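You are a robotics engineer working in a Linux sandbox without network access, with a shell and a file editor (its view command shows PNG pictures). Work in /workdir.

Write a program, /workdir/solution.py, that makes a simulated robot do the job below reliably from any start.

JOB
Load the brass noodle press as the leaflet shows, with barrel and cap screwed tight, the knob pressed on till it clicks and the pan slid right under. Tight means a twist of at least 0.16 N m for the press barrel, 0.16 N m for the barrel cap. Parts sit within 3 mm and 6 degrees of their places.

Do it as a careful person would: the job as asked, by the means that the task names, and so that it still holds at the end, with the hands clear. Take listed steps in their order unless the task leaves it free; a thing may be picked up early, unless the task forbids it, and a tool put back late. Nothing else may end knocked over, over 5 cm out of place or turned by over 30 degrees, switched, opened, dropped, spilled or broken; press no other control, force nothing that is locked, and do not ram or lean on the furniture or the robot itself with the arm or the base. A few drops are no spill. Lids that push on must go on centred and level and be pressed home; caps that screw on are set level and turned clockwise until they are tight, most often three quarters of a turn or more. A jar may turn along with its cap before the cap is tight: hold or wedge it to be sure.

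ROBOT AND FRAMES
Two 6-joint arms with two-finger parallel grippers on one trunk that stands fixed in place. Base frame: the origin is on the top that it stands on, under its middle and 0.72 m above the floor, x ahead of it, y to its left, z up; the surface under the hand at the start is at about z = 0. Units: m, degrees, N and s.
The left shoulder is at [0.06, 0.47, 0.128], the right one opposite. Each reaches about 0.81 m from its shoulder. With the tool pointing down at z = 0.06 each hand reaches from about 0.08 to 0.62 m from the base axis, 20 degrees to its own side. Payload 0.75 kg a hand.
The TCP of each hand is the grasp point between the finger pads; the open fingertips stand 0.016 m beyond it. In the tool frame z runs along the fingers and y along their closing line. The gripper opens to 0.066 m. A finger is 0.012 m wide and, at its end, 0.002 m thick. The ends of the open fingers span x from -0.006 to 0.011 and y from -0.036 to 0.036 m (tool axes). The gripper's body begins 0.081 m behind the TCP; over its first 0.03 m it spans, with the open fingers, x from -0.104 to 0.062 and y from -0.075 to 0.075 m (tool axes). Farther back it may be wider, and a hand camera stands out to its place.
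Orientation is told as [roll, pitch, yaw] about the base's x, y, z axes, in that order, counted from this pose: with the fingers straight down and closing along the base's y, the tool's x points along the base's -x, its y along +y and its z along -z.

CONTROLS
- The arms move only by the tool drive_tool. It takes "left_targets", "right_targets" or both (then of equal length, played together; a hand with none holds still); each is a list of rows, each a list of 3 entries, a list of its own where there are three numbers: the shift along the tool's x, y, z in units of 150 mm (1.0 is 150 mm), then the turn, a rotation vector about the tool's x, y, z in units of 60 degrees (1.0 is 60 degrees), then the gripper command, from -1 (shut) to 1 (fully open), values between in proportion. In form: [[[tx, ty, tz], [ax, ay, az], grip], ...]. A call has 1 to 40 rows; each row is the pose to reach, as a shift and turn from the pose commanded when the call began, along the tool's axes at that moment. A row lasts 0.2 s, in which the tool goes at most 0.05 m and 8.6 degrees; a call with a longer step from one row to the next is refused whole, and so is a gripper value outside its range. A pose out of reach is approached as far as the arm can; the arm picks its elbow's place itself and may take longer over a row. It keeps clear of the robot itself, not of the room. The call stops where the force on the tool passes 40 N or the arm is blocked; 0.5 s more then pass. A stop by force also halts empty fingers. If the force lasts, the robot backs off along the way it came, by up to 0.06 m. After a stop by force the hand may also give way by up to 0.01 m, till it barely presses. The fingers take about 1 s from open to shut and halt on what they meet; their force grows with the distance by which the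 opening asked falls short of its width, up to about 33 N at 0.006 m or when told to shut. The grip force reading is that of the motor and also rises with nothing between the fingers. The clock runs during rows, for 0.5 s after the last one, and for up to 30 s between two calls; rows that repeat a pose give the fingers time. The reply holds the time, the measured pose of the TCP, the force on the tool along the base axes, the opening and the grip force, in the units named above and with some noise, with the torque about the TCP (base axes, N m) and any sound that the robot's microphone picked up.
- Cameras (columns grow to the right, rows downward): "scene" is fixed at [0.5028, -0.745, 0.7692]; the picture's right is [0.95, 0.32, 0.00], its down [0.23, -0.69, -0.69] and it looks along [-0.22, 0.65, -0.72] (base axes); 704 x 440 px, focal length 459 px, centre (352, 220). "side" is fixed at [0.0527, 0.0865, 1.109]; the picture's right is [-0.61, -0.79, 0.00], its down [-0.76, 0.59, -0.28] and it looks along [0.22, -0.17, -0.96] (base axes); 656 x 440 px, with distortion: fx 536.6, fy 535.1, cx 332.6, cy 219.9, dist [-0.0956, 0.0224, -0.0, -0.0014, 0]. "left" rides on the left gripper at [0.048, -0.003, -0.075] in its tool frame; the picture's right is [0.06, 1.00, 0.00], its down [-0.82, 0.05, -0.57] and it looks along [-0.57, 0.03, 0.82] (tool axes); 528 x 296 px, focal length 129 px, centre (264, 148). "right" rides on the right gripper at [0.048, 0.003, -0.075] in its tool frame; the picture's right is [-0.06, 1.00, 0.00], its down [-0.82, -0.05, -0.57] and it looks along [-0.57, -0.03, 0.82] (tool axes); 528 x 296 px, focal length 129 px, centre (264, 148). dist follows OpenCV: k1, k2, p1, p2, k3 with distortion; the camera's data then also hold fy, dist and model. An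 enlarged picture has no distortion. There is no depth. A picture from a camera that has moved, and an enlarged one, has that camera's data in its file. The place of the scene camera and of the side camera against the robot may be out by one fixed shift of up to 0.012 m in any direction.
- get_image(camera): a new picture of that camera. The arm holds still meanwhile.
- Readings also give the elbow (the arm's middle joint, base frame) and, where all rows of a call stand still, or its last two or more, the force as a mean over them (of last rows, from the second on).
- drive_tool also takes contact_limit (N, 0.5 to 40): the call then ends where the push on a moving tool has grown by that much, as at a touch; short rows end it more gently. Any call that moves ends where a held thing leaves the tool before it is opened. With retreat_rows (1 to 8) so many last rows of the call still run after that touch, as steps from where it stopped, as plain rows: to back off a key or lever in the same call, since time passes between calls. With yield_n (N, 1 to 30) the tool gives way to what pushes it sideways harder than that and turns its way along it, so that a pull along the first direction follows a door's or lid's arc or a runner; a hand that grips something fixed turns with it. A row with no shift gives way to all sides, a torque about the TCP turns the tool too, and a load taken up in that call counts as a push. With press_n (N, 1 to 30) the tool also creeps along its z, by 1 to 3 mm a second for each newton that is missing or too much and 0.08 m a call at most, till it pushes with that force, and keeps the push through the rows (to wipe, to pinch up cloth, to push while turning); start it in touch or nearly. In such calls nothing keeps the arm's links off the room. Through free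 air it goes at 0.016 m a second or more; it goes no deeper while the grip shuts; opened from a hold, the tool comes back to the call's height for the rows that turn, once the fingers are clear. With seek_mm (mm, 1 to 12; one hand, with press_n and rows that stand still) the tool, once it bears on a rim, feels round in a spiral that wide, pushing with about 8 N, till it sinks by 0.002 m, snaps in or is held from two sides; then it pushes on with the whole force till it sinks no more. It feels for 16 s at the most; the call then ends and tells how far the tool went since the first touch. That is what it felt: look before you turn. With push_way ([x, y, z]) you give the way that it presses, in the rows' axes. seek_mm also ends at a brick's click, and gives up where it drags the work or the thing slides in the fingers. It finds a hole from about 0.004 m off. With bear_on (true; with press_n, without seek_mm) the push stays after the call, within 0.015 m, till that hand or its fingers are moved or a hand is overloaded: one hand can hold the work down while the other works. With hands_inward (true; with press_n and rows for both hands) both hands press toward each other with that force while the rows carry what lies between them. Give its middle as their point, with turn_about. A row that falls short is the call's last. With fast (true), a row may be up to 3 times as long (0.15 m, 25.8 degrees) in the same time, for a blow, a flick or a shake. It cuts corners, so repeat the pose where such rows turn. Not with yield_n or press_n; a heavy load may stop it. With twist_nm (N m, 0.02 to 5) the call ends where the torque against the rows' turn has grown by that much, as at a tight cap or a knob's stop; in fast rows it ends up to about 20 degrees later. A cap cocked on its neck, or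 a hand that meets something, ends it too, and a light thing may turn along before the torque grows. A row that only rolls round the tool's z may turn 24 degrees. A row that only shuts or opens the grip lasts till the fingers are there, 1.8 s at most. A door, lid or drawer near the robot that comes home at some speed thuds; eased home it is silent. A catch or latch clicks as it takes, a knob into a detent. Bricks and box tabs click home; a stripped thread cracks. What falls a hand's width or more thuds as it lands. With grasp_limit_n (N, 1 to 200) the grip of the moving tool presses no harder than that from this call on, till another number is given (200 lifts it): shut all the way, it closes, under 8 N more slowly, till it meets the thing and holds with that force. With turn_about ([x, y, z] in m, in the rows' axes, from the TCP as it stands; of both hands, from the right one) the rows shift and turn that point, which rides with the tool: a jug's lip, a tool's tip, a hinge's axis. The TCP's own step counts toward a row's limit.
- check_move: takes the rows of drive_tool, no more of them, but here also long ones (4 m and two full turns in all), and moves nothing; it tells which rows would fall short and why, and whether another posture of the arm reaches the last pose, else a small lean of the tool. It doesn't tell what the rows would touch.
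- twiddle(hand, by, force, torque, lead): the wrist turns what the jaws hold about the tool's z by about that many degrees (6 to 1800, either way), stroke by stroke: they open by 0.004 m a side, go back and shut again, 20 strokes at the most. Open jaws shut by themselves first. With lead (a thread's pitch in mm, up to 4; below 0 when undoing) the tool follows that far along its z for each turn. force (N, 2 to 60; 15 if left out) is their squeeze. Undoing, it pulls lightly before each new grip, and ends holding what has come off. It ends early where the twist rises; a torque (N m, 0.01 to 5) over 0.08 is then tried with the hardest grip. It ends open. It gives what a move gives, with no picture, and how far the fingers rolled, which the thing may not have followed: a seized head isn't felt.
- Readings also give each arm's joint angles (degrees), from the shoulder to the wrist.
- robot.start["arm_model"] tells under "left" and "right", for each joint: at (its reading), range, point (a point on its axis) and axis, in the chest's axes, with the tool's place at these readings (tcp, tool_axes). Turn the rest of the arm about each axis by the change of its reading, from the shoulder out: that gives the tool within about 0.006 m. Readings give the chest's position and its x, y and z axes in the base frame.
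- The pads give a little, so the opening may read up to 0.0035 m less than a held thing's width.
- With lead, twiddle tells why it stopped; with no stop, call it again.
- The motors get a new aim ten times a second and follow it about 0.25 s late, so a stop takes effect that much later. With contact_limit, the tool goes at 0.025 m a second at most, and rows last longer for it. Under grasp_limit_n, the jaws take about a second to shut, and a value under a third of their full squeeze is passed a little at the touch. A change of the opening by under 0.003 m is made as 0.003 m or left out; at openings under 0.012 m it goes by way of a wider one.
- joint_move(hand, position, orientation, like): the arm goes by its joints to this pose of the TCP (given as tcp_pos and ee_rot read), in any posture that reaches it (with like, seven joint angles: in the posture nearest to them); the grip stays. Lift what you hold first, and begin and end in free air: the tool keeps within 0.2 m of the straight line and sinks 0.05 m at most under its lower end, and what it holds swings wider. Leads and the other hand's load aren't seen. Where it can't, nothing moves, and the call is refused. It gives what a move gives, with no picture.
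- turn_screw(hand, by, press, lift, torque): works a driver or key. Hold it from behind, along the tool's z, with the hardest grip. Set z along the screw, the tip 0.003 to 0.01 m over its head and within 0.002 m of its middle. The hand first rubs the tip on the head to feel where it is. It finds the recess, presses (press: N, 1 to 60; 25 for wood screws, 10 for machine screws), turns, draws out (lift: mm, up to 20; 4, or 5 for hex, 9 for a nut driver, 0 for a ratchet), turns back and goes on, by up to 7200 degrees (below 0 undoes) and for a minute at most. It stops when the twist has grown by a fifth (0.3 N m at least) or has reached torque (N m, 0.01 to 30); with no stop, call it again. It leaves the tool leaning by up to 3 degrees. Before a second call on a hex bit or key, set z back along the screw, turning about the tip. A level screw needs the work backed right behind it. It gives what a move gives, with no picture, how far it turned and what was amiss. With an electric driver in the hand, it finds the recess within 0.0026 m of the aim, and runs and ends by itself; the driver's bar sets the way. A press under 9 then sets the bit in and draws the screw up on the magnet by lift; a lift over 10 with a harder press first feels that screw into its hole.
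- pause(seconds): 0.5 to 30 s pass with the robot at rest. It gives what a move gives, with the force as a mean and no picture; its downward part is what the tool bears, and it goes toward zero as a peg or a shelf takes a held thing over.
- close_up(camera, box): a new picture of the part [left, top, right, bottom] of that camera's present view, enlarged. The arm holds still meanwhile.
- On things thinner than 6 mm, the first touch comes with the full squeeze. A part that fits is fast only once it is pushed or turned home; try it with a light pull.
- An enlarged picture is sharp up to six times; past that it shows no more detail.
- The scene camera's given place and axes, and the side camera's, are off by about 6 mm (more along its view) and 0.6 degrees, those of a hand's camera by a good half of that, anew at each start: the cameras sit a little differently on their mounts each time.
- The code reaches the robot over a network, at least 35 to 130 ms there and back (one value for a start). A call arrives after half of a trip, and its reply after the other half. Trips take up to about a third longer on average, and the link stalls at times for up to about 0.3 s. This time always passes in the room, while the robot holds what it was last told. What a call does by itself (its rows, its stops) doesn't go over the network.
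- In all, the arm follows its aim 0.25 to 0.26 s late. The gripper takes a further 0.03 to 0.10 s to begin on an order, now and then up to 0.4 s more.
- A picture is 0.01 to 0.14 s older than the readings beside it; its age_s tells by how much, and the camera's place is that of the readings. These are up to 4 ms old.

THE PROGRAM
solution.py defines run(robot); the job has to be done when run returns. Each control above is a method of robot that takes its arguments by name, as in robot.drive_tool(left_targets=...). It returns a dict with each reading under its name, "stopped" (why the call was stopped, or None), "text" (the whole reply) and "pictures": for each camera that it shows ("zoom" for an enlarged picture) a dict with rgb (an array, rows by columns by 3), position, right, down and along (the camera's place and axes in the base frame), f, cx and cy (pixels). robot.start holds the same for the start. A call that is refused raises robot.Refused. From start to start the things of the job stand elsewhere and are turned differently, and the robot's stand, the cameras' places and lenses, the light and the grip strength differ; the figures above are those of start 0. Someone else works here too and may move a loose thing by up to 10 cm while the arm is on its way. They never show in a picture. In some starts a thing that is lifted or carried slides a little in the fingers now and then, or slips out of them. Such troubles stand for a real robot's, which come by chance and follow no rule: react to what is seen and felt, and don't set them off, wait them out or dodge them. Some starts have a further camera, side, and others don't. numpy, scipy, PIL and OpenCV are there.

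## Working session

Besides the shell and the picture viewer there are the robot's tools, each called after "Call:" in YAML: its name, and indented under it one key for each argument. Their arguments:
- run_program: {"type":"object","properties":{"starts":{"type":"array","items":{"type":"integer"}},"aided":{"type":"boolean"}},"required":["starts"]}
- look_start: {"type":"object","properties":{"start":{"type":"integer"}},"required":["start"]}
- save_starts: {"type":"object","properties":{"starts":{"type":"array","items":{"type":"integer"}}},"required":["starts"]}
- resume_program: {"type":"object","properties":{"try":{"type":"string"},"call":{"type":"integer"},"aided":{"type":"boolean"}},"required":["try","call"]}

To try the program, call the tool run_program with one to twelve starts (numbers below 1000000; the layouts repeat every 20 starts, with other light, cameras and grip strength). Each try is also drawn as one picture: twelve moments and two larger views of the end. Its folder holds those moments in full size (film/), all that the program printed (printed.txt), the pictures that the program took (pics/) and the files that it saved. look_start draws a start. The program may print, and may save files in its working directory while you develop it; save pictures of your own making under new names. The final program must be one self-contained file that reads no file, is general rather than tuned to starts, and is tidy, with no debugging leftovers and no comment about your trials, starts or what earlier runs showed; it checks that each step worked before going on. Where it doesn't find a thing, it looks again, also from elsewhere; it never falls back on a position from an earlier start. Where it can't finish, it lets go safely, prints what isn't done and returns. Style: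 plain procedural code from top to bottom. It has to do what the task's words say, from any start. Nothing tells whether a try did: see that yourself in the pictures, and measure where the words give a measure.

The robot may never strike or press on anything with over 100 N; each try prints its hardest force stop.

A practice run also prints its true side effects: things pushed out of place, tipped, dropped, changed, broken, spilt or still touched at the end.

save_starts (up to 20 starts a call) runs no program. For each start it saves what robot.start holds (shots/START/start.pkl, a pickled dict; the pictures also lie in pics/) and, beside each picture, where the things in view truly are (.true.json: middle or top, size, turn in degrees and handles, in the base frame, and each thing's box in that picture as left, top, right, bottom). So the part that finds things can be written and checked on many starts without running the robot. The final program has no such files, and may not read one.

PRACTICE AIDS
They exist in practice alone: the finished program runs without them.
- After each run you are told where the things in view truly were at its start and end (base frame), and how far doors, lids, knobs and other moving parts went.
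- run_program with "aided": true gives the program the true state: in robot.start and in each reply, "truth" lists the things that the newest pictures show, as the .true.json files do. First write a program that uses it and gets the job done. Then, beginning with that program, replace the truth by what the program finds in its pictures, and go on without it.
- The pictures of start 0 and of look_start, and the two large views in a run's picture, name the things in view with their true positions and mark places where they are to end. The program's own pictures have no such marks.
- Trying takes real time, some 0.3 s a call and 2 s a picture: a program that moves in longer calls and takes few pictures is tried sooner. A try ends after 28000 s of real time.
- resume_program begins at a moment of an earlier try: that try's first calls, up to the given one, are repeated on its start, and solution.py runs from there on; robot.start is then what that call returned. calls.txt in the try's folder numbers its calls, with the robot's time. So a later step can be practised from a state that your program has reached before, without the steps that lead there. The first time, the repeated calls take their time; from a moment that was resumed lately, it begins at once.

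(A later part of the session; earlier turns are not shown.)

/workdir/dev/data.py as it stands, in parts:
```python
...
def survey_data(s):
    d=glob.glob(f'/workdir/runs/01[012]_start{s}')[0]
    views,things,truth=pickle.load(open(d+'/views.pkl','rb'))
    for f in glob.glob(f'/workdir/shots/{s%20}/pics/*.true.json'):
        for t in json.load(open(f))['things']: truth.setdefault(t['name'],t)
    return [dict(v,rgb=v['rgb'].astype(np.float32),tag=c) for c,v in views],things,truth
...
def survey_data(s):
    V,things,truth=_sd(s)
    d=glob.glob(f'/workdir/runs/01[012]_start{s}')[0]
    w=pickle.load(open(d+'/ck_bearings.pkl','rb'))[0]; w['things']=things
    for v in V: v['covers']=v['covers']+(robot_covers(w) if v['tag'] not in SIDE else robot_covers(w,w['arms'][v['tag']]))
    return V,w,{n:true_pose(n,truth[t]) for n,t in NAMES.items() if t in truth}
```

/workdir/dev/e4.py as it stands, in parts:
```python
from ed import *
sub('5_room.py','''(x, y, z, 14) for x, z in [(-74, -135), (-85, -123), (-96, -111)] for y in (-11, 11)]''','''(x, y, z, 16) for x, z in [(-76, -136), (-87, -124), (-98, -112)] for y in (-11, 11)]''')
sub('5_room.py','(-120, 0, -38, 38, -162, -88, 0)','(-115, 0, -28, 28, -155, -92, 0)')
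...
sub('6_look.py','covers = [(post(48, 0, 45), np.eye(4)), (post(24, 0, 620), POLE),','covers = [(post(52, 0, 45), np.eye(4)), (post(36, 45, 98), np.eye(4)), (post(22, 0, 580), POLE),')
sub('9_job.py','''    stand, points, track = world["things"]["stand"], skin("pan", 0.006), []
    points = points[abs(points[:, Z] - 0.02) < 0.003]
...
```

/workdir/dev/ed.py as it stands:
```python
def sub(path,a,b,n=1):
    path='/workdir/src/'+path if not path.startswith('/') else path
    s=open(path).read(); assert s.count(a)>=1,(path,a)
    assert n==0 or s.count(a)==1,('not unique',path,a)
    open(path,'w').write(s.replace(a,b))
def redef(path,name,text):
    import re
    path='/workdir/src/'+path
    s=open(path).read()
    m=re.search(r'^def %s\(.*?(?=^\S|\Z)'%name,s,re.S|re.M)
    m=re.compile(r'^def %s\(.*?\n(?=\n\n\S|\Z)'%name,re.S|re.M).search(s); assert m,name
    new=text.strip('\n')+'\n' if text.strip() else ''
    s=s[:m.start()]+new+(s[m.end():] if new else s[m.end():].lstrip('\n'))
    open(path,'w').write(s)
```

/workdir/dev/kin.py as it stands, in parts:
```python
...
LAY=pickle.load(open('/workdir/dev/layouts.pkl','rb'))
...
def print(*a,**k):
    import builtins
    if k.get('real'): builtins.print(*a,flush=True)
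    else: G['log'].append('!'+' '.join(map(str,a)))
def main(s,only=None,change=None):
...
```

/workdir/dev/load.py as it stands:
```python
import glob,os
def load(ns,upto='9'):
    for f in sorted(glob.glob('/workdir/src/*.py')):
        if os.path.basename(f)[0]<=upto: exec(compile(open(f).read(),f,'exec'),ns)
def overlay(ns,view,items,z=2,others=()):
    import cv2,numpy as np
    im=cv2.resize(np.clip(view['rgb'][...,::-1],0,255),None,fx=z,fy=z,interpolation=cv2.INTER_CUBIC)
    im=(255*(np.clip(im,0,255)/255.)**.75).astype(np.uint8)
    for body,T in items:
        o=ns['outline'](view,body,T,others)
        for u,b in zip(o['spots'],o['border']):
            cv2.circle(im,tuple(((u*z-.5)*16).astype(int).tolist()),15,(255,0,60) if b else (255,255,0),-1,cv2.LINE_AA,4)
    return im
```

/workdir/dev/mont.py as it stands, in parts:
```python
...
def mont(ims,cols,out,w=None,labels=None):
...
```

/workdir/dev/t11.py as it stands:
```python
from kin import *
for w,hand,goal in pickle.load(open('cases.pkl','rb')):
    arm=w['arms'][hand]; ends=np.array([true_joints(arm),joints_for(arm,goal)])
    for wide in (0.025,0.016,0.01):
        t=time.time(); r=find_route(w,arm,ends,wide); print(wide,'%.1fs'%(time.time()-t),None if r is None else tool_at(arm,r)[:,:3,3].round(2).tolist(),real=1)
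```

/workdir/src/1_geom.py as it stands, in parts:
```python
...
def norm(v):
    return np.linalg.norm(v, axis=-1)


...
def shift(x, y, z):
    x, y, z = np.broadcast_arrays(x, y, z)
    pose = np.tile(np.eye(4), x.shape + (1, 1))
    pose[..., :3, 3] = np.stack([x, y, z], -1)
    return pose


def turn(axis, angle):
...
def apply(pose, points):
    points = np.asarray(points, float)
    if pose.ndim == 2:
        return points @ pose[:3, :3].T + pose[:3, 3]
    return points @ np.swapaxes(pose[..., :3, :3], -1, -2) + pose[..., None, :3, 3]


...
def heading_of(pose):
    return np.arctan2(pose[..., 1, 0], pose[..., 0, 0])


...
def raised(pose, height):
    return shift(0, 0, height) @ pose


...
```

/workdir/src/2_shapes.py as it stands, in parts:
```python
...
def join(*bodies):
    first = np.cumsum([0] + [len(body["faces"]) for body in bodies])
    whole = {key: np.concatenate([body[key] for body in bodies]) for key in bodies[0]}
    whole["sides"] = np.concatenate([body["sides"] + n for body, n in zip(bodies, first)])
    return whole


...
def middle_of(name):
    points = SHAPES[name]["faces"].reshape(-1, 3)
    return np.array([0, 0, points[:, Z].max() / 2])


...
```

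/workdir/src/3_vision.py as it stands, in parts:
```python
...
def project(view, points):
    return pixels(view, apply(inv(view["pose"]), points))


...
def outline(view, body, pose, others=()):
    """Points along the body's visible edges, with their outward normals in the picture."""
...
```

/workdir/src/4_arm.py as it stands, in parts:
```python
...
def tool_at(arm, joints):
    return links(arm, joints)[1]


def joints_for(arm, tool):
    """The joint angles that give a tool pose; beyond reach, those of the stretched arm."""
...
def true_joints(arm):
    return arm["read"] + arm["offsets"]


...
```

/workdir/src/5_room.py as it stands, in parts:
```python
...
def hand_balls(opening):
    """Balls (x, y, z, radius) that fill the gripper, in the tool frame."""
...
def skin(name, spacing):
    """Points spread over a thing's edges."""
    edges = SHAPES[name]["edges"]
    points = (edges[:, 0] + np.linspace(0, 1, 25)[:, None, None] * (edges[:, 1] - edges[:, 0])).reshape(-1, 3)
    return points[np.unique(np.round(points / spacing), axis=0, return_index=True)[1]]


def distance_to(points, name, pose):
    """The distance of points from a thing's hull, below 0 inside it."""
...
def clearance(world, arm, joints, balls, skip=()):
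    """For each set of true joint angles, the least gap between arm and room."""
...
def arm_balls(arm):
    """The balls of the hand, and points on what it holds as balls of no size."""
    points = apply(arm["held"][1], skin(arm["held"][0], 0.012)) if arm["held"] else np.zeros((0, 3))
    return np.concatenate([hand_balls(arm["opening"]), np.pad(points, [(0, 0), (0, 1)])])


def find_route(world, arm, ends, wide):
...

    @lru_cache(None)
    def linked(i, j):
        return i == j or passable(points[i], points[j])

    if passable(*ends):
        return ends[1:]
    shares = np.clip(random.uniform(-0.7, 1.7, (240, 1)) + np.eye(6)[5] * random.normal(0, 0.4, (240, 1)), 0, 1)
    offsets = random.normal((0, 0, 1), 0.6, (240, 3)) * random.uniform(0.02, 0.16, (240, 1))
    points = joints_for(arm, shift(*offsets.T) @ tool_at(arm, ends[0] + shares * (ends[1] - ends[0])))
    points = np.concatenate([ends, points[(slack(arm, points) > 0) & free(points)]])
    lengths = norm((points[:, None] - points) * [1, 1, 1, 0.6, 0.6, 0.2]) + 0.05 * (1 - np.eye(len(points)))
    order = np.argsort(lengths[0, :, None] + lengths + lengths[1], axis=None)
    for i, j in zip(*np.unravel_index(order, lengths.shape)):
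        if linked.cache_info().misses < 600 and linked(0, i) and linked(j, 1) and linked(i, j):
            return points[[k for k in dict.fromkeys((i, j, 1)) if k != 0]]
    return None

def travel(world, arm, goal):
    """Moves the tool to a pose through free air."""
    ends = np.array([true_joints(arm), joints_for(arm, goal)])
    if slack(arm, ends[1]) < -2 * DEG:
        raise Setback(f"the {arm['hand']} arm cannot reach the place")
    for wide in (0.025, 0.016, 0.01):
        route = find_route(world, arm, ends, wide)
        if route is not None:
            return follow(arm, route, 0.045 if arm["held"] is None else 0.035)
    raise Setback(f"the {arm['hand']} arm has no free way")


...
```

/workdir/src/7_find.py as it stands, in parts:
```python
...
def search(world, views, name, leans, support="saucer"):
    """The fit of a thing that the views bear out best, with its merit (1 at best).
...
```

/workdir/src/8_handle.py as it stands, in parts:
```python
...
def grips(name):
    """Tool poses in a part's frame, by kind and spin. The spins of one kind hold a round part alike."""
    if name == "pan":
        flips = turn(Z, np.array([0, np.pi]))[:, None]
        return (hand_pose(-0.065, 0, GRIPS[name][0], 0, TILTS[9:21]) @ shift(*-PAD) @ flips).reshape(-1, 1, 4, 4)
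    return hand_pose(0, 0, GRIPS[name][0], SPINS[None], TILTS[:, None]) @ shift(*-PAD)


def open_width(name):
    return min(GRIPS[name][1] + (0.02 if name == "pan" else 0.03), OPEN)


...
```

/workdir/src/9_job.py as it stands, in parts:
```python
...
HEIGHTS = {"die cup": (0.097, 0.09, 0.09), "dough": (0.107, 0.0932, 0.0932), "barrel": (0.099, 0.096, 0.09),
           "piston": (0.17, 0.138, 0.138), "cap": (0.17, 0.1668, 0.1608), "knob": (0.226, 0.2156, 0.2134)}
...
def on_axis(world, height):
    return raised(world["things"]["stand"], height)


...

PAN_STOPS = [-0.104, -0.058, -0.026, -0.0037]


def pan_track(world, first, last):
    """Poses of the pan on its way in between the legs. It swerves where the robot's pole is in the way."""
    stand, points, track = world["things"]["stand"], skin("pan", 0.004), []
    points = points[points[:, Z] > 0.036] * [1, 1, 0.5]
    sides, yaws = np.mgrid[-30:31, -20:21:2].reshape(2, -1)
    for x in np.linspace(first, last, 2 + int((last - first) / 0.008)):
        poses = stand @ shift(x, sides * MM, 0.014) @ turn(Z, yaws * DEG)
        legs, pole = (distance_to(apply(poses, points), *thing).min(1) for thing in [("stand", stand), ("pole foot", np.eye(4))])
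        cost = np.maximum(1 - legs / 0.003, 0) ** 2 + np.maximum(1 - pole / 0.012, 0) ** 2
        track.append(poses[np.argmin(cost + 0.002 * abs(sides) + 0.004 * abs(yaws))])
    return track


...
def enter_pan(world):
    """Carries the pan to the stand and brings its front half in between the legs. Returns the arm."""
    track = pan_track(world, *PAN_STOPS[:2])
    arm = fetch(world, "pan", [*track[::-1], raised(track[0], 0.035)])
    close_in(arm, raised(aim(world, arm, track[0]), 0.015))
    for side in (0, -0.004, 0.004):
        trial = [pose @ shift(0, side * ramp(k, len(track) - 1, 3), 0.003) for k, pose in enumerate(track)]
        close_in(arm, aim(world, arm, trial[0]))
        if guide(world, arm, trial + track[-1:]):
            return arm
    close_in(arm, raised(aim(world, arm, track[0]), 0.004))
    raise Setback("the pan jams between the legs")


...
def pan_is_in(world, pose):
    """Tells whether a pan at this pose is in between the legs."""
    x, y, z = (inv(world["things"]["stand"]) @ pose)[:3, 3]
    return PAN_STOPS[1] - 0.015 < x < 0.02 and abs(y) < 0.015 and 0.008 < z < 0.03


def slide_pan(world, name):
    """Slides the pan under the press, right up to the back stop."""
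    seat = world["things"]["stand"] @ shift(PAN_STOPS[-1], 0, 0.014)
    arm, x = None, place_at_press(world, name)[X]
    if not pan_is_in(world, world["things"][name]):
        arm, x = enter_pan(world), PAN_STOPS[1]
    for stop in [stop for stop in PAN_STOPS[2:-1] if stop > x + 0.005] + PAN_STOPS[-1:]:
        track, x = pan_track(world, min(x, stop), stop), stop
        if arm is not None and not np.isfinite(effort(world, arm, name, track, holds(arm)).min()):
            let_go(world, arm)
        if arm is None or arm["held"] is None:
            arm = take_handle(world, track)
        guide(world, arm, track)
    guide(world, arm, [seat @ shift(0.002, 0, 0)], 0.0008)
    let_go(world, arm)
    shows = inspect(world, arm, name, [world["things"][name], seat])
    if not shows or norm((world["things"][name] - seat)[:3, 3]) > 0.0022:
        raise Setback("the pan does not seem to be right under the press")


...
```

```bash
cd /workdir/dev && cat > e5.py <<'E'
from ed import *
sub('9_job.py','''PAN_STOPS = [-0.104, -0.058, -0.026, -0.0037]
''','''# The pan's x in the stand's frame: where it may first be let go, where again, and at the back stop.
PAN_STOPS = [-0.0597, -0.0277, -0.0037]
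''')
redef('9_job.py','pan_track','''
def pan_track(world, first=-np.inf, last=PAN_STOPS[-1]):
    """Poses of the pan from in front of the stand up to the back stop, or a stretch of them.

    The track swerves where the robot's pole is in the way.
    """
    stand, rim = world["things"]["stand"], skin("pan", 0.004)
    rim = rim[rim[:, Z] > 0.036] * [1, 1, 0.5]
    track, side, yaw = [], 0, 0
    for x in np.arange(PAN_STOPS[-1], max(first - 0.006, -0.15), -0.008):
        sides, yaws = np.mgrid[side - 10:side + 11, yaw - 6:yaw + 7].reshape(2, -1)
        poses = stand @ shift(x, sides * MM, 0.014) @ turn(Z, yaws * DEG)
        legs = distance_to(apply(poses, rim), "stand", stand).min(1)
        pole = distance_to(apply(poses, rim), "pole foot", np.eye(4)).min(1)
        cost = np.maximum(1 - legs / 0.003, 0) ** 2 + np.maximum(1 - pole / 0.012, 0) ** 2
        k = np.argmin(cost + 0.002 * abs(sides) + 0.004 * abs(yaws))
        track, side, yaw = [poses[k]] * int(x < last + 0.001) + track, sides[k], yaws[k]
        if distance_to(apply(raised(poses[k], 0.045), rim), "stand", stand).min() > 0.009:
            break
    return track
''')
sub('9_job.py','pan_track(world, *PAN_STOPS[:2])','pan_track(world, last=PAN_STOPS[0])')
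sub('9_job.py','PAN_STOPS[1] - 0.015 < x','PAN_STOPS[0] - 0.015 < x')
sub('9_job.py','enter_pan(world), PAN_STOPS[1]','enter_pan(world), PAN_STOPS[0]')
sub('9_job.py','PAN_STOPS[2:-1] if','PAN_STOPS[1:-1] if')
E
python3 e5.py; cat > t12.py <<'E'
import kin
from kin import *
w=copy.deepcopy(LAY[1]); w['fitted']=set()
arm=w['arms']['right']
pts=skin('pan',0.002); pts=pts[pts[:,2]>0.036]*[1,1,.5]
for xy in [(0.18,-0.05),(0.18,0.0),(0.18,-0.1),(0.23,0),(0.23,0.05),(0.28,0)]:
  S=w['things']['stand']=shift(*xy,0); print(xy,real=1)
  for n in PARTS[:-1]: w['things'][n]=on_axis(w,HEIGHTS[n][2])
  t0=time.time(); track=pan_track(w); print(time.time()-t0,real=1)
  for t in track:
    choices=grips('pan')[:,0]
    J=joints_for(arm,t@choices)
    g=clearance(w,arm,J,hand_balls(open_width('pan')),['pan'])*1000
    print('%4.0f %3.0f %3.0f'%(*((inv(S)@t)[:2,3]*1000),heading_of(t)/DEG),'[%4.1f %4.1f]'%tuple(distance_to(apply(t,pts),*th).min()*1000 for th in [('stand',S),('pole foot',np.eye(4))]),' '.join('%3.0f'%v for v in g[:12]),'|',' '.join('%3.0f'%v for v in g[12:]),real=1)
E
python3 t12.py
```

```text
(0.18, -0.05)
1.133124589920044
-116 -41  15 [18.4 11.5]   6  14  15  14  15  20  26  34  35  35  35  29 |  16  14  15  14  15  20  26  34  34  35  22   2
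-108 -35  21 [ 8.3 12.3]  -2  11  17  16  18  22  29  35  36  36  37  29 |  16  16  17  16  18  22  29  35  35  36  22   2
-100 -26  27 [ 2.7 11.2] -10  -0  11  16  18  23  30  34  35  35  36  29 |  16  16  17  16  18  23  30  34  34  35  22   2
 -92 -20  24 [ 2.0  8.0] -20 -10   3  12  11  13  17  24  27  27  27  27 |  14  13  11  12  11  13  17  24  27  27  22   2
 -84 -12  18 [ 2.9  4.1] -29 -19  -6   0  -1  -0  -1   3   9  11  10  10 |   4  13   6   0  -1  -0  -1   3   9  13  12   2
 -76  -7  12 [ 2.6  6.8] -37 -27 -14  -4  -9 -14 -12 -14 -11  -3  -0  -1 |  -4   7   6  -0  -9 -14 -12 -14 -11  -3   3   2
 -68  -4   7 [ 2.2 11.6] -32 -31 -21 -11  -5 -16 -25 -23 -25 -21 -12 -10 | -13  10   8   6  -5 -16 -25 -23 -25 -21 -12 -10
 -60  -3   6 [ 1.9 11.3] -30 -30 -27 -16  -3 -10 -21 -28 -23 -28 -21 -15 | -21   5  14  13   3 -10 -21 -28 -23 -28 -21 -15
 -52  -2   4 [ 1.8 10.6] -36 -29 -30 -20 -10  -4 -14 -26 -32 -28 -31 -22 | -29  -3  16  17  11  -1 -14 -26 -32 -28 -31 -22
 -44  -1   2 [ 2.1 11.4] -41 -30 -26 -25 -17  -1  -7 -17 -29 -34 -31 -32 | -37 -11   8  12  12   8  -4 -17 -29 -34 -31 -32
 -36   0   0 [ 3.0 13.5] -45 -34 -27 -25 -20  -6  -2  -9 -18 -28 -25 -36 | -45 -19  -0   5   5   6   5  -8 -18 -28 -24 -36
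 -28   0   0 [ 3.0 19.5] -46 -34 -27 -25 -20 -10   4  -5 -12 -21 -24 -36 | -46 -27  -8   3   5   5   9  -5 -11 -21 -24 -36
 -20   0   0 [ 3.0 25.9] -46 -35 -27 -20 -20 -10   1  -2 -10 -14 -24 -36 | -46 -35 -16  -5   5   5   7  -2 -10 -14 -24 -36
 -12   0   0 [ 3.0 32.5] -49 -43 -27 -20 -20 -10  -2   3  -9 -14 -24 -36 | -49 -43 -24 -13  -1   5   5   3  -9 -14 -24 -36
  -4   0   0 [ 3.0 39.4] -49 -45 -27 -20 -20 -10  -3   7  -6 -13 -23 -29 | -49 -45 -32 -21  -9   4   5   2  -6 -13 -23 -29
(0.18, 0.0)
0.9257900714874268
-108  23  -4 [15.5 -15.9] -29 -31 -32 -30 -30 -32 -34 -30 -31 -32 -30 -29 | -26 -26 -27 -30 -31 -32 -34 -31 -32 -31 -31 -32
-100  22 -10 [ 4.6 -10.8] -22 -26 -28 -29 -36 -30 -48 -32 -29 -28 -27 -25 | -22 -22 -23 -27 -36 -30 -48 -32 -29 -27 -27 -27
 -92  14 -16 [ 2.0 -10.6] -21 -21 -23 -26 -30 -30 -49 -42 -27 -28 -28 -26 | -17 -16 -18 -22 -30 -30 -49 -42 -27 -28 -27 -28
 -84   9 -10 [ 1.2 -19.0] -28 -18 -14 -16 -20 -27 -32 -38 -25 -26 -27 -27 | -12 -14 -14 -11 -16 -27 -32 -38 -25 -25 -25 -26
 -76   3  -4 [ 2.5 -25.2] -30 -24 -13 -21 -17 -29 -47 -46 -32 -25 -33 -29 | -10 -30 -33 -27 -23 -29 -47 -46 -32 -25 -25 -25
 -68   0   0 [ 3.0 -22.2] -28 -27 -19 -22 -30 -28 -49 -59 -43 -37 -37 -22 | -13 -17 -21 -24 -33 -37 -49 -59 -43 -34 -30 -24
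 -60   0   0 [ 3.0 -14.2] -29 -27 -25 -16 -26 -26 -42 -60 -51 -34 -30 -27 | -21 -11 -23 -22 -35 -32 -42 -60 -51 -34 -29 -24
 -52   0   0 [ 3.0 -10.2] -37 -27 -28 -20 -19 -31 -34 -59 -59 -42 -37 -35 | -29  -4 -20 -23 -27 -30 -34 -59 -59 -42 -37 -28
 -44   0   0 [ 3.0 -10.2] -41 -30 -26 -25 -17 -23 -28 -53 -54 -50 -34 -33 | -37 -11 -15 -22 -22 -38 -34 -53 -54 -50 -34 -33
 -36   0   0 [ 3.0 -4.2] -45 -34 -27 -25 -20 -15 -26 -45 -59 -57 -42 -36 | -45 -19  -8 -22 -23 -30 -28 -45 -59 -57 -42 -36
 -28   0   0 [ 3.0  3.8] -46 -34 -27 -25 -20 -10 -19 -38 -56 -55 -50 -36 | -46 -27  -8 -18 -21 -23 -36 -38 -56 -55 -50 -36
 -20   0   0 [ 3.0 11.8] -46 -35 -27 -20 -20 -10 -11 -30 -56 -56 -57 -43 | -46 -35 -16 -12 -23 -22 -33 -30 -56 -56 -57 -43
 -12   0   0 [ 3.0 19.8] -49 -43 -27 -20 -20 -10  -9 -22 -49 -56 -55 -51 | -49 -43 -24 -13 -20 -22 -25 -35 -49 -56 -55 -51
  -4   0   0 [ 3.0 27.8] -49 -45 -27 -20 -20 -10  -8 -19 -41 -54 -52 -59 | -49 -45 -32 -21 -14 -23 -22 -34 -41 -54 -52 -59
(0.18, -0.1)
0.9210729598999023
-108   0   0 [18.4 14.1]  -5   6  12   8   6   7   6   9  15  22  21  20 |  25  19  12   8   6   7   6   9  15  22  22   2
-100   0   0 [13.2 17.8] -11  -1  10  10   6   7   6   7  11  18  19  18 |  19  24  17  10   6   7   6   7  11  18  20   2
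 -92   0   0 [ 7.4 22.2] -18  -9   4  13   8   6   8   6   8  14  15  16 |  11  29  21  14   8   6   8   6   8  14  15   2
 -84   0   0 [ 3.6 27.3] -25 -16  -4   5  11   7   6   7   6  10  10  13 |   3  25  27  18  11   7   6   7   6  10  10   2
 -76   0   0 [ 3.0 32.7] -28 -23 -12  -3  14   9   6   7   6   6   6   7 |  -5  19  31  23  15   9   6   7   6   6   6   2
 -68   0   0 [ 3.0 38.4] -28 -27 -19 -10   6  12   7   6   3   2   3   2 | -13  13  27  29  20  12   7   6   3   2   3   2
 -60   0   0 [ 3.0 44.3] -29 -27 -25 -16  -2  16  10   6   1  -2   0  -2 | -21   5  22  32  25  16  10   6   1  -2   0  -2
 -52   0   0 [ 3.0 48.6] -37 -27 -28 -20 -10   9  14   7  -0  -5  -3  -5 | -29  -3  16  27  29  21  14   7  -0  -5  -3  -5
 -44   0   0 [ 3.0 51.3] -41 -30 -26 -25 -17   1  16   8  -0  -6  -6  -7 | -37 -11   8  19  25  24  16   8  -0  -6  -6  -7
 -36   0   0 [ 3.0 54.6] -45 -34 -27 -25 -20  -6  14   9   0  -7  -8  -7 | -45 -19  -0  11  22  23  18   9   0  -7  -8  -7
 -28   0   0 [ 3.0 58.3] -46 -34 -27 -25 -20 -10   7  12   2  -6  -8  -8 | -46 -27  -8   3  15  21  21  12   2  -6  -8  -8
 -20   0   0 [ 3.0 62.5] -46 -35 -27 -20 -20 -10   1  15   5  -3  -7  -8 | -46 -35 -16  -5   7  20  21  15   5  -3  -7  -8
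 -12   0   0 [ 3.0 67.1] -49 -43 -27 -20 -20 -10  -2  13   9   0  -4  -6 | -49 -43 -24 -13  -1  12  21  19   9   0  -4  -6
  -4   0   0 [ 3.0 72.0] -49 -45 -27 -20 -20 -10  -3   8  14   5  -0  -3 | -49 -45 -32 -21  -9   4  17  21  14   5  -0  -3
(0.23, 0)
1.0826494693756104
-116 -41  13 [18.4  9.8]   4   4   2  -2  -8 -19 -26 -21 -26 -20 -10  -8 |   7   7   7   3  -8 -19 -26 -21 -26 -20 -10  -8
-108 -31  18 [ 9.4 11.8]  -2   8   4  -1  -4 -14 -22 -22 -23 -21 -12 -12 |  12  11  11   8  -3 -14 -22 -22 -23 -21 -12 -12
-100 -21  18 [ 2.8  7.4] -12  -1   8   1  -5  -9 -20 -30 -27 -31 -25 -15 |  15  15  14  13   5  -8 -20 -30 -27 -31 -25 -15
 -92 -11  12 [ 2.5 -1.9] -21 -10   2  10   2  -4 -11 -18 -30 -32 -32 -31 |  12  12   1  -0  -1   4  -6 -18 -30 -32 -32 -31
 -84  -5   6 [ 2.5 -1.4] -27 -18  -5   5   4  -5 -12 -32 -37 -38 -32 -36 |   3  11  -8 -22 -23 -20 -14 -32 -37 -38 -32 -36
 -76   0   0 [ 3.0  5.8] -28 -23 -12  -3   6  -6 -17 -36 -58 -53 -52 -37 |  -5  19   1 -16 -22 -23 -38 -36 -58 -53 -52 -37
 -68   0   0 [ 3.0 13.8] -28 -27 -19 -10   6   1  -9 -28 -54 -58 -59 -45 | -13  13   8 -10 -22 -23 -31 -29 -54 -58 -59 -45
 -60   0   0 [ 3.0 21.8] -29 -27 -25 -16  -2   2  -9 -21 -47 -55 -53 -53 | -21   5  16  -3 -18 -22 -23 -37 -47 -55 -53 -53
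 -52   0   0 [ 3.0 29.8] -37 -27 -28 -20 -10   6  -7 -18 -39 -56 -54 -59 | -29  -3  16   4 -12 -23 -22 -32 -39 -56 -54 -59
 -44   0   0 [ 3.0 37.8] -41 -30 -26 -25 -17   1  -1 -10 -31 -56 -59 -52 | -37 -11   8  12  -5 -19 -22 -24 -37 -56 -59 -52
 -36   0   0 [ 3.0 45.8] -45 -34 -27 -25 -20  -6   7  -2 -24 -48 -51 -52 | -45 -19  -0  11   2 -13 -23 -22 -31 -48 -51 -52
 -28   0   0 [ 3.0 53.8] -46 -34 -27 -25 -20 -10   7   6 -16 -41 -56 -59 | -46 -27  -8   3   9  -7 -19 -22 -32 -41 -56 -59
 -20   0   0 [ 3.0 61.8] -46 -35 -27 -20 -20 -10   1  14  -8 -33 -56 -53 | -46 -35 -16  -5   7   1 -13 -22 -36 -35 -56 -53
 -12   0   0 [ 3.0 69.8] -49 -43 -27 -20 -20 -10  -2  13  -1 -25 -49 -50 | -49 -43 -24 -13  -1   8  -7 -18 -36 -37 -49 -50
  -4   0   0 [ 3.0 77.8] -49 -45 -27 -20 -20 -10  -3   8   7 -18 -41 -58 | -49 -45 -32 -21  -9   4   1 -17 -32 -35 -41 -58
(0.23, 0.05)
1.0792701244354248
-108  13   0 [17.7 11.8]  -6   5  13   6   1  -4 -25 -48 -41 -28 -29 -19 |  21  20  18  18  10  -3 -25 -48 -41 -28 -29 -19
-100   9   0 [10.2 11.8] -14  -3   9  11   5  -3 -18 -42 -49 -30 -34 -28 |  20  22  15  14  14   4 -18 -42 -49 -30 -34 -28
 -92   3   0 [ 5.2 11.6] -20 -10   3  13   9   1 -11 -35 -55 -35 -27 -33 |  11  22  12   8   8  10 -11 -35 -55 -35 -27 -33
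 -84   0   0 [ 3.6 15.0] -25 -16  -4   5  16   8  -3 -27 -50 -41 -24 -36 |   3  25  12   5   5   6  -3 -27 -50 -41 -24 -36
 -76   0   0 [ 3.0 21.1] -28 -23 -12  -3  14  13   3 -20 -43 -48 -28 -36 |  -5  19  17   7   5   5   3 -20 -43 -48 -28 -36
 -68   0   0 [ 3.0 27.5] -28 -27 -19 -10   6  16   8 -14 -37 -53 -35 -36 | -13  13  22  11   5   5   6 -14 -37 -53 -35 -36
 -60   0   0 [ 3.0 34.2] -29 -27 -25 -16  -2  16  12  -7 -30 -51 -41 -35 | -21   5  22  15   7   5   5  -7 -30 -51 -41 -35
 -52   0   0 [ 3.0 41.1] -37 -27 -28 -20 -10   9  16   0 -23 -45 -48 -29 | -29  -3  16  20   9   5   5   0 -23 -45 -48 -29
 -44   0   0 [ 3.0 48.2] -41 -30 -26 -25 -17   1  21   7 -16 -39 -54 -36 | -37 -11   8  19  13   6   4  -3 -16 -39 -54 -36
 -36   0   0 [ 3.0 55.4] -45 -34 -27 -25 -20  -6  14  14 -10 -32 -52 -43 | -45 -19  -0  11  18   9   3  -7 -10 -32 -52 -43
 -28   0   0 [ 3.0 62.7] -46 -34 -27 -25 -20 -10   7  20  -3 -25 -46 -50 | -46 -27  -8   3  15  12   3  -9  -8 -25 -46 -50
 -20   0   0 [ 3.0 70.1] -46 -35 -27 -20 -20 -10   1  18   4 -18 -39 -56 | -46 -35 -16  -5   7  17   3  -9  -9 -18 -39 -56
 -12   0   0 [ 3.0 77.6] -49 -43 -27 -20 -20 -10  -2  13  11 -11 -32 -51 | -49 -43 -24 -13  -1  12   5  -8  -9 -13 -32 -51
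  -4   0   0 [ 3.0 85.2] -49 -45 -27 -20 -20 -10  -3   8  18  -4 -25 -44 | -49 -45 -32 -21  -9   4   7  -5  -7 -13 -25 -44
(0.28, 0)
1.0933771133422852
-108   0   0 [18.4 23.8]  -5   6  17  27  15   2  -9 -19 -45 -53 -51 -55 |  27  37  17  -1 -17 -22 -23 -37 -45 -53 -51 -55
-100   0   0 [13.2 31.8] -11  -1  10  21  20   7  -6 -16 -37 -58 -56 -58 |  19  37  25   6 -11 -22 -23 -30 -37 -58 -56 -58
 -92   0   0 [ 7.4 39.8] -18  -9   4  13  26  13   1  -8 -29 -54 -57 -50 |  11  32  33  14  -4 -18 -22 -23 -37 -54 -57 -50
 -84   0   0 [ 3.6 47.8] -25 -16  -4   5  22  20   9   0 -22 -47 -50 -54 |   3  25  39  21   4 -12 -22 -23 -29 -47 -50 -54
 -76   0   0 [ 3.0 55.8] -28 -23 -12  -3  14  28  16   8 -14 -39 -58 -59 |  -5  19  32  29  11  -5 -18 -23 -33 -39 -58 -59
 -68   0   0 [ 3.0 63.8] -28 -27 -19 -10   6  24  24  16  -6 -31 -54 -51 | -13  13  27  36  19   2 -12 -21 -36 -36 -54 -52
 -60   0   0 [ 3.0 71.8] -29 -27 -25 -16  -2  16  32  24   1 -23 -47 -52 | -21   5  22  34  26  10  -5 -17 -35 -37 -47 -52
 -52   0   0 [ 3.0 79.8] -37 -27 -28 -20 -10   9  29  32   9 -16 -39 -60 | -29  -3  16  27  30  17   1 -17 -30 -33 -39 -60
 -44   0   0 [ 3.0 87.8] -41 -30 -26 -25 -17   1  21  28  17  -8 -31 -52 | -37 -11   8  19  25  22   3 -17 -23 -27 -35 -52
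 -36   0   0 [ 3.0 95.8] -45 -34 -27 -25 -20  -6  14  24  24  -0 -24 -45 | -45 -19  -0  11  22  23   6 -10 -16 -21 -27 -45
 -28   0   0 [ 3.0 103.8] -46 -34 -27 -25 -20 -10   7  20  20   7 -16 -37 | -46 -27  -8   3  15  21  12  -2  -8 -16 -21 -37
 -20   0   0 [ 3.0 111.8] -46 -35 -27 -20 -20 -10   1  18  18  15  -8 -29 | -46 -35 -16  -5   7  20  19   5  -1 -10 -21 -29
 -12   0   0 [ 3.0 119.8] -49 -43 -27 -20 -20 -10  -2  13  18  18  -1 -22 | -49 -43 -24 -13  -1  12  21  13   7  -2 -15 -22
  -4   0   0 [ 3.0 127.8] -49 -45 -27 -20 -20 -10  -3   8  18  18   7 -14 | -49 -45 -32 -21  -9   4  17  21  15   2  -8 -14
```

```bash
cd /workdir/dev && python3 kin.py "[1,10]" pan; cat > t10.py <<'E'
import kin
from kin import *
_travel=kin.travel; cases=[]
def travel(world,arm,goal):
    try: return _travel(world,arm,goal)
    except Setback as e:
        if 'free' in str(e):
            first,last=true_joints(arm),joints_for(arm,goal); b=arm_balls(arm)
            path=first+np.linspace(0,1,11)[:,None]*(last-first)
            print(first/DEG,last/DEG,clearance(world,arm,path,b)*1000,'\n',tool_at(arm,path)[:,:3,3],real=1)
            cases.append((copy.deepcopy(dict(world,robot=None)),arm['hand'],goal)); raise KeyboardInterrupt
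        raise
kin.travel=travel
for s,n in [(10,'pan')]:
    try: main(s,[n])
    except KeyboardInterrupt: pass
pickle.dump(cases,open('cases2.pkl','wb'))
E
python3 t10.py
```

```text
1 [ 0.18 -0.05] pan[r-8 gr8@152 gr0@-60 gr7@-28]
10 [0.33 0.  ] pan[r8>(0.14,0.06,0) gr7@226 !Setback: the right arm has no free way. r8>(0.14,0.06,0) gr7@226 !Setback: the right arm has no free way. r8>(0.14,0.06,0) gr7@226 !Setback: the right arm has no free way. r8>(0.14,0.06,0) gr7@226 !Setback: the right arm has no free way. r8>(0.14,0.06,0) gr7@226 !Setback: the right arm has no free way. r8>(0.14,0.06,0) gr7@226 !Setback: the right arm has no free way. r8>(0.14,0.06,0) gr7@226 !Setback: the right arm has no free way. FAILED]
[ 18.75  39.05  60.65   6.69  76.65 118.41] [80.82 31.83 71.38 -1.2  84.19 -8.98] [ 27.86 -19.54 -58.75 -58.49 -59.81 -50.16 -26.59 -23.94  -8.35  25.79  49.58] 
 [[ 0.57 -0.27  0.07]
 [ 0.54 -0.22  0.08]
 [ 0.51 -0.18  0.08]
 [ 0.47 -0.14  0.08]
 [ 0.43 -0.1   0.08]
 [ 0.38 -0.07  0.08]
 [ 0.34 -0.05  0.08]
 [ 0.29 -0.03  0.08]
 [ 0.24 -0.01  0.08]
 [ 0.19 -0.01  0.08]
 [ 0.14 -0.    0.08]]
```

```bash
cd /workdir/dev && cat > e6.py <<'E'
from ed import *
sub('5_room.py','''    offsets = random.normal((0, 0, 1), 0.6, (240, 3)) * random.uniform(0.02, 0.16, (240, 1))
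''','''    sideways = 0.6 + 2 * norm(spots[1] - spots[0])
    offsets = random.normal((0, 0, 0.9), (sideways, sideways, 0.6), (240, 3)) * random.uniform(0.02, 0.16, (240, 1))
''')
E
python3 e6.py; sed -i "s/pickle.load(open('cases.pkl','rb'))/pickle.load(open('cases.pkl','rb'))+pickle.load(open('cases2.pkl','rb'))/" t11.py; python3 t11.py
```

```text
0.025 3.8s [[0.24, -0.23, 0.12], [0.0, -0.15, 0.17], [0.02, -0.1, 0.08]]
0.016 2.3s [[0.0, -0.18, 0.13], [0.02, -0.1, 0.08]]
0.01 2.2s [[0.2, -0.17, 0.14], [-0.01, -0.15, 0.15], [0.02, -0.1, 0.08]]
0.025 0.5s [[0.29, -0.03, 0.12], [0.28, 0.1, 0.3], [0.33, 0.1, 0.27]]
0.016 0.3s [[0.29, 0.06, 0.28], [0.33, 0.1, 0.27]]
0.01 0.3s [[0.28, 0.09, 0.31], [0.33, 0.1, 0.27]]
0.025 3.1s [[0.29, -0.08, 0.18], [0.11, 0.08, 0.12], [0.16, 0.1, 0.08]]
0.016 1.4s [[0.14, -0.0, 0.15], [0.16, 0.1, 0.08]]
0.01 0.8s [[0.14, 0.05, 0.15], [0.16, 0.1, 0.08]]
0.025 2.3s [[0.23, -0.04, 0.13], [0.13, 0.1, 0.08], [0.16, 0.1, 0.08]]
0.016 2.8s [[0.28, -0.05, 0.15], [0.13, 0.03, 0.16], [0.16, 0.1, 0.08]]
0.01 1.7s [[0.27, -0.08, 0.1], [0.11, 0.08, 0.13], [0.16, 0.1, 0.08]]
0.025 4.0s [[0.3, -0.21, 0.12], [0.14, -0.09, 0.17], [0.16, 0.0, 0.08]]
0.016 3.5s [[0.25, -0.16, 0.19], [0.13, -0.08, 0.16], [0.16, 0.0, 0.08]]
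0.01 2.0s [[0.2, -0.09, 0.17], [0.13, -0.06, 0.15], [0.16, 0.0, 0.08]]
0.025 9.3s None
0.016 8.4s [[0.49, -0.36, 0.19], [0.23, -0.16, 0.19], [0.14, -0.0, 0.08]]
0.01 5.3s [[0.36, -0.26, 0.29], [0.19, -0.1, 0.17], [0.14, -0.0, 0.08]]
```

```bash
cd /workdir/dev && python3 - <<'E'
from ed import *
sub('5_room.py','for wide in (0.025, 0.016, 0.01):','for wide in (0.025, 0.018, 0.013, 0.009):')
E
(timeout 560 python3 t7.py all 20 21 2 23 24 25 26 27 28 29 > f0.txt 2>&1 &  timeout 560 python3 t7.py all 30 31 32 33 34 35 36 37 38 39 > f1.txt 2>&1; wait); cat f0.txt f1.txt
```

```text
20 leaf 0.50/0.95 cola 0.22/0.61 barr 0.68/0.79 cap 0.78/0.91 die  0.37/0.77 knob 0.71/0.89 sauc 0.69/0.96 doug 0.76/0.95 pan 0.41/0.70 pist 0.45/0.88 40s
21 leaf 0.52/0.87 cola 0.30/0.65 barr 0.63/0.78 cap 0.78/0.92 die  0.34/0.75 knob 0.72/0.93 sauc 0.68/0.70 doug 0.77/0.86 pan 0.46/0.72 pist 0.37/0.77 47s
2 leaf 0.52/0.87 cola 0.29/0.64 barr 0.77/0.89 cap 0.80/0.94 die  0.46/0.80 knob 0.70/0.94 sauc 0.65/0.64 doug 0.76/0.93 pan 0.45/0.72 pist 0.38/0.87 55s
23 leaf 0.54/0.96 cola 0.32/0.68 barr 0.84/0.91 cap 0.76/0.93 die  0.45/0.79 knob 0.64/0.95 sauc 0.70/0.80 doug 0.74/0.95 pan 0.48/0.67 pist 0.35/0.89 59s
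24 leaf 0.50/0.93 cola 0.31/0.53 barr 0.77/0.85 cap 0.79/0.92 die  0.36/0.80 knob 0.70/0.93 sauc 0.70/0.68 doug 0.70/0.96 pan 0.50/0.72 pist 0.52/0.85 50s
25 leaf 0.52/0.87 cola 0.18/0.67 barr 0.61/0.81 cap 0.78/0.93 die  0.38/0.82 knob 0.70/0.94 sauc 0.65/0.71 doug 0.72/0.95 pan 0.42/0.63 pist 0.64/0.84 49s
26 leaf 0.53/0.91 cola 0.22/0.64 BAD 16 0 barr 0.71/0.84 cap 0.67/0.74 die  0.37/0.77 knob 0.67/0.91 sauc 0.61/0.66 doug 0.77/0.66 BAD 14 0 pan 0.43/0.72 pist 0.22/0.30 BAD 436 0 56s
27 leaf 0.44/0.89 cola 0.18/0.56 barr 0.66/0.86 cap 0.80/0.92 die  0.37/0.74 knob 0.71/0.97 sauc 0.69/0.74 doug 0.75/0.90 pan 0.37/0.63 pist 0.43/0.90 50s
28 leaf 0.45/0.93 cola 0.34/0.58 barr 0.72/0.87 cap 0.75/0.87 die  0.33/0.68 knob 0.65/0.78 sauc 0.74/0.84 doug 0.73/0.91 pan 0.44/0.70 pist 0.37/0.83 41s
29 leaf 0.53/0.90 cola 0.28/0.56 barr 0.75/0.84 cap 0.81/0.90 die  0.41/0.69 knob 0.65/0.88 sauc 0.54/0.69 doug 0.76/0.83 pan 0.48/0.72 pist 0.45/0.77 36s
30 leaf 0.56/0.85 cola 0.33/0.52 barr 0.70/0.86 cap 0.72/0.84 die  0.34/0.48 knob 0.70/0.85 sauc 0.67/0.64 doug 0.81/0.70 BAD 6 89 pan 0.42/0.63 pist 0.41/0.74 42s
31 leaf 0.53/0.88 cola 0.29/0.54 barr 0.68/0.81 cap 0.78/0.91 die  0.39/0.71 knob 0.69/0.94 sauc 0.68/0.65 doug 0.77/0.94 pan 0.52/0.62 pist 0.06/0.86 54s
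32 leaf 0.50/0.89 cola 0.31/0.50 barr 0.73/0.76 BAD 2 90 cap 0.78/0.92 die  0.37/0.68 knob 0.72/0.96 sauc 0.62/0.72 doug 0.70/0.91 pan 0.42/0.61 pist 0.48/0.91 60s
33 leaf 0.48/0.91 cola 0.33/0.52 barr 0.76/0.82 cap 0.79/0.88 die  0.42/0.68 knob 0.69/0.95 sauc 0.71/0.62 doug 0.72/0.82 pan 0.42/0.66 pist 0.17/0.82 55s
34 leaf 0.47/0.89 cola 0.29/0.62 barr 0.62/0.82 cap 0.78/0.94 die  0.33/0.69 knob 0.65/0.93 sauc 0.69/0.73 doug 0.77/0.95 pan 0.47/0.74 pist 0.43/0.93 58s
35 leaf 0.50/0.91 cola 0.29/0.55 barr 0.75/0.88 cap 0.82/0.95 die  0.42/0.80 knob 0.70/0.92 sauc 0.69/0.57 doug 0.74/0.93 pan 0.37/0.66 pist 0.46/0.93 41s
36 leaf 0.49/0.88 cola 0.21/0.66 barr 0.68/0.73 cap 0.77/0.81 die  0.42/0.58 knob 0.68/0.77 sauc 0.66/0.59 doug 0.75/0.82 pan 0.47/0.69 pist 0.43/0.78 66s
37 leaf 0.54/0.98 cola 0.27/0.57 barr 0.68/0.84 cap 0.83/0.90 die  0.44/0.67 knob 0.67/0.91 sauc 0.75/0.65 doug 0.73/0.93 pan 0.48/0.67 pist 0.29/0.85 58s
38 leaf 0.53/0.90 cola 0.22/0.66 barr 0.75/0.85 cap 0.81/0.91 die  0.39/0.71 knob 0.71/0.93 sauc 0.69/0.71 doug 0.71/0.90 pan 0.41/0.68 pist 0.46/0.90 42s
39 leaf 0.38/0.70 cola 0.18/0.73 barr 0.61/0.82 cap 0.78/0.90 die  0.38/0.62 knob 0.66/0.83 sauc 0.67/0.62 doug 0.70/0.82 pan 0.43/0.60 pist 0.41/0.92 21s
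```

```bash
cd /workdir/dev && cat > t13.py <<'E'
from data import *
ims=[]
for s in (30,26):
    V,w,truth=survey_data(s)
    for name in ('leaflet','colander','barrel','cap','die cup','knob','saucer'): w['things'][name]=truth[name]
    for leans in [(0,),(90,),(0,90)]:
        f=search(w,V,'dough',leans); T=f['pose']
        print(s,leans,f['match'],f['score'],f['merit'],apply(T,middle_of('dough'))*1000,T[:3,2],'truth',apply(truth['dough'],middle_of('dough'))*1000,truth['dough'][:3,2])
    vs=sorted(V,key=lambda v:-len(outline(v,SHAPES['dough'],T)['spots']))[:6]
    for v in vs:
        im=overlay(globals(),v,[(SHAPES['dough'],T)],4); c=(project(v,apply(T,middle_of('dough')))*4).astype(int)
        im=cv2.copyMakeBorder(im,200,200,200,200,cv2.BORDER_CONSTANT); ims.append(im[c[1]:c[1]+400,c[0]:c[0]+400])
mont(ims,6,'/workdir/dev/a.png',300)
E
python3 t13.py
```

```text
30 (0,) 0.6715416437987001 0.503293396600334 0.5874175201995171 [246.52 369.79  22.39] [-0.  0.  1.] truth [253.92 376.05  15.  ] [ 0.84 -0.54  0.  ]
30 (90,) 0.8056431884383182 0.697803141999293 0.7517231652188057 [247.91 375.35  15.27] [0.55 0.83 0.  ] truth [253.92 376.05  15.  ] [ 0.84 -0.54  0.  ]
30 (0, 90) 0.8056775359645336 0.6972566590382141 0.7114670975013738 [247.91 375.35  15.28] [0.55 0.83 0.  ] truth [253.92 376.05  15.  ] [ 0.84 -0.54  0.  ]
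26 (0,) 0.7701698147232876 0.6641362367999321 0.7171530257616099 [337.83 387.72  22.71] [-0.  0.  1.] truth [324.  391.   22.9] [0. 0. 1.]
26 (90,) 0.6369359763623653 0.5971901385286785 0.6170630574455219 [342.46 395.08  15.34] [0.4  0.92 0.  ] truth [324.  391.   22.9] [0. 0. 1.]
26 (0, 90) 0.7701698147232876 0.6641362367999321 0.7171530257616099 [337.83 387.72  22.71] [-0.  0.  1.] truth [324.  391.   22.9] [0. 0. 1.]Traceback (most recent call last):
  File "/workdir/dev/t13.py", line 13, in <module>
    mont(ims,6,'/workdir/dev/a.png',300)
    ~~~~^^^^^^^^^^^^^^^^^^^^^^^^^^^^^^^^
  File "/workdir/dev/mont.py", line 4, in mont
    ims=[cv2.resize(i,(w,int(round(i.shape[0]*w/i.shape[1]))),interpolation=cv2.INTER_AREA if i.shape[1]>w else cv2.INTER_CUBIC) for i in ims]
         ~~~~~~~~~~^^^^^^^^^^^^^^^^^^^^^^^^^^^^^^^^^^^^^^^^^^^^^^^^^^^^^^^^^^^^^^^^^^^^^^^^^^^^^^^^^^^^^^^^^^^^^^^^^^^^^^^^^^^^^
cv2.error: OpenCV(4.12.0) /io/opencv/modules/imgproc/src/resize.cpp:4208: error: (-215:Assertion failed) !ssize.empty() in function 'resize'
```

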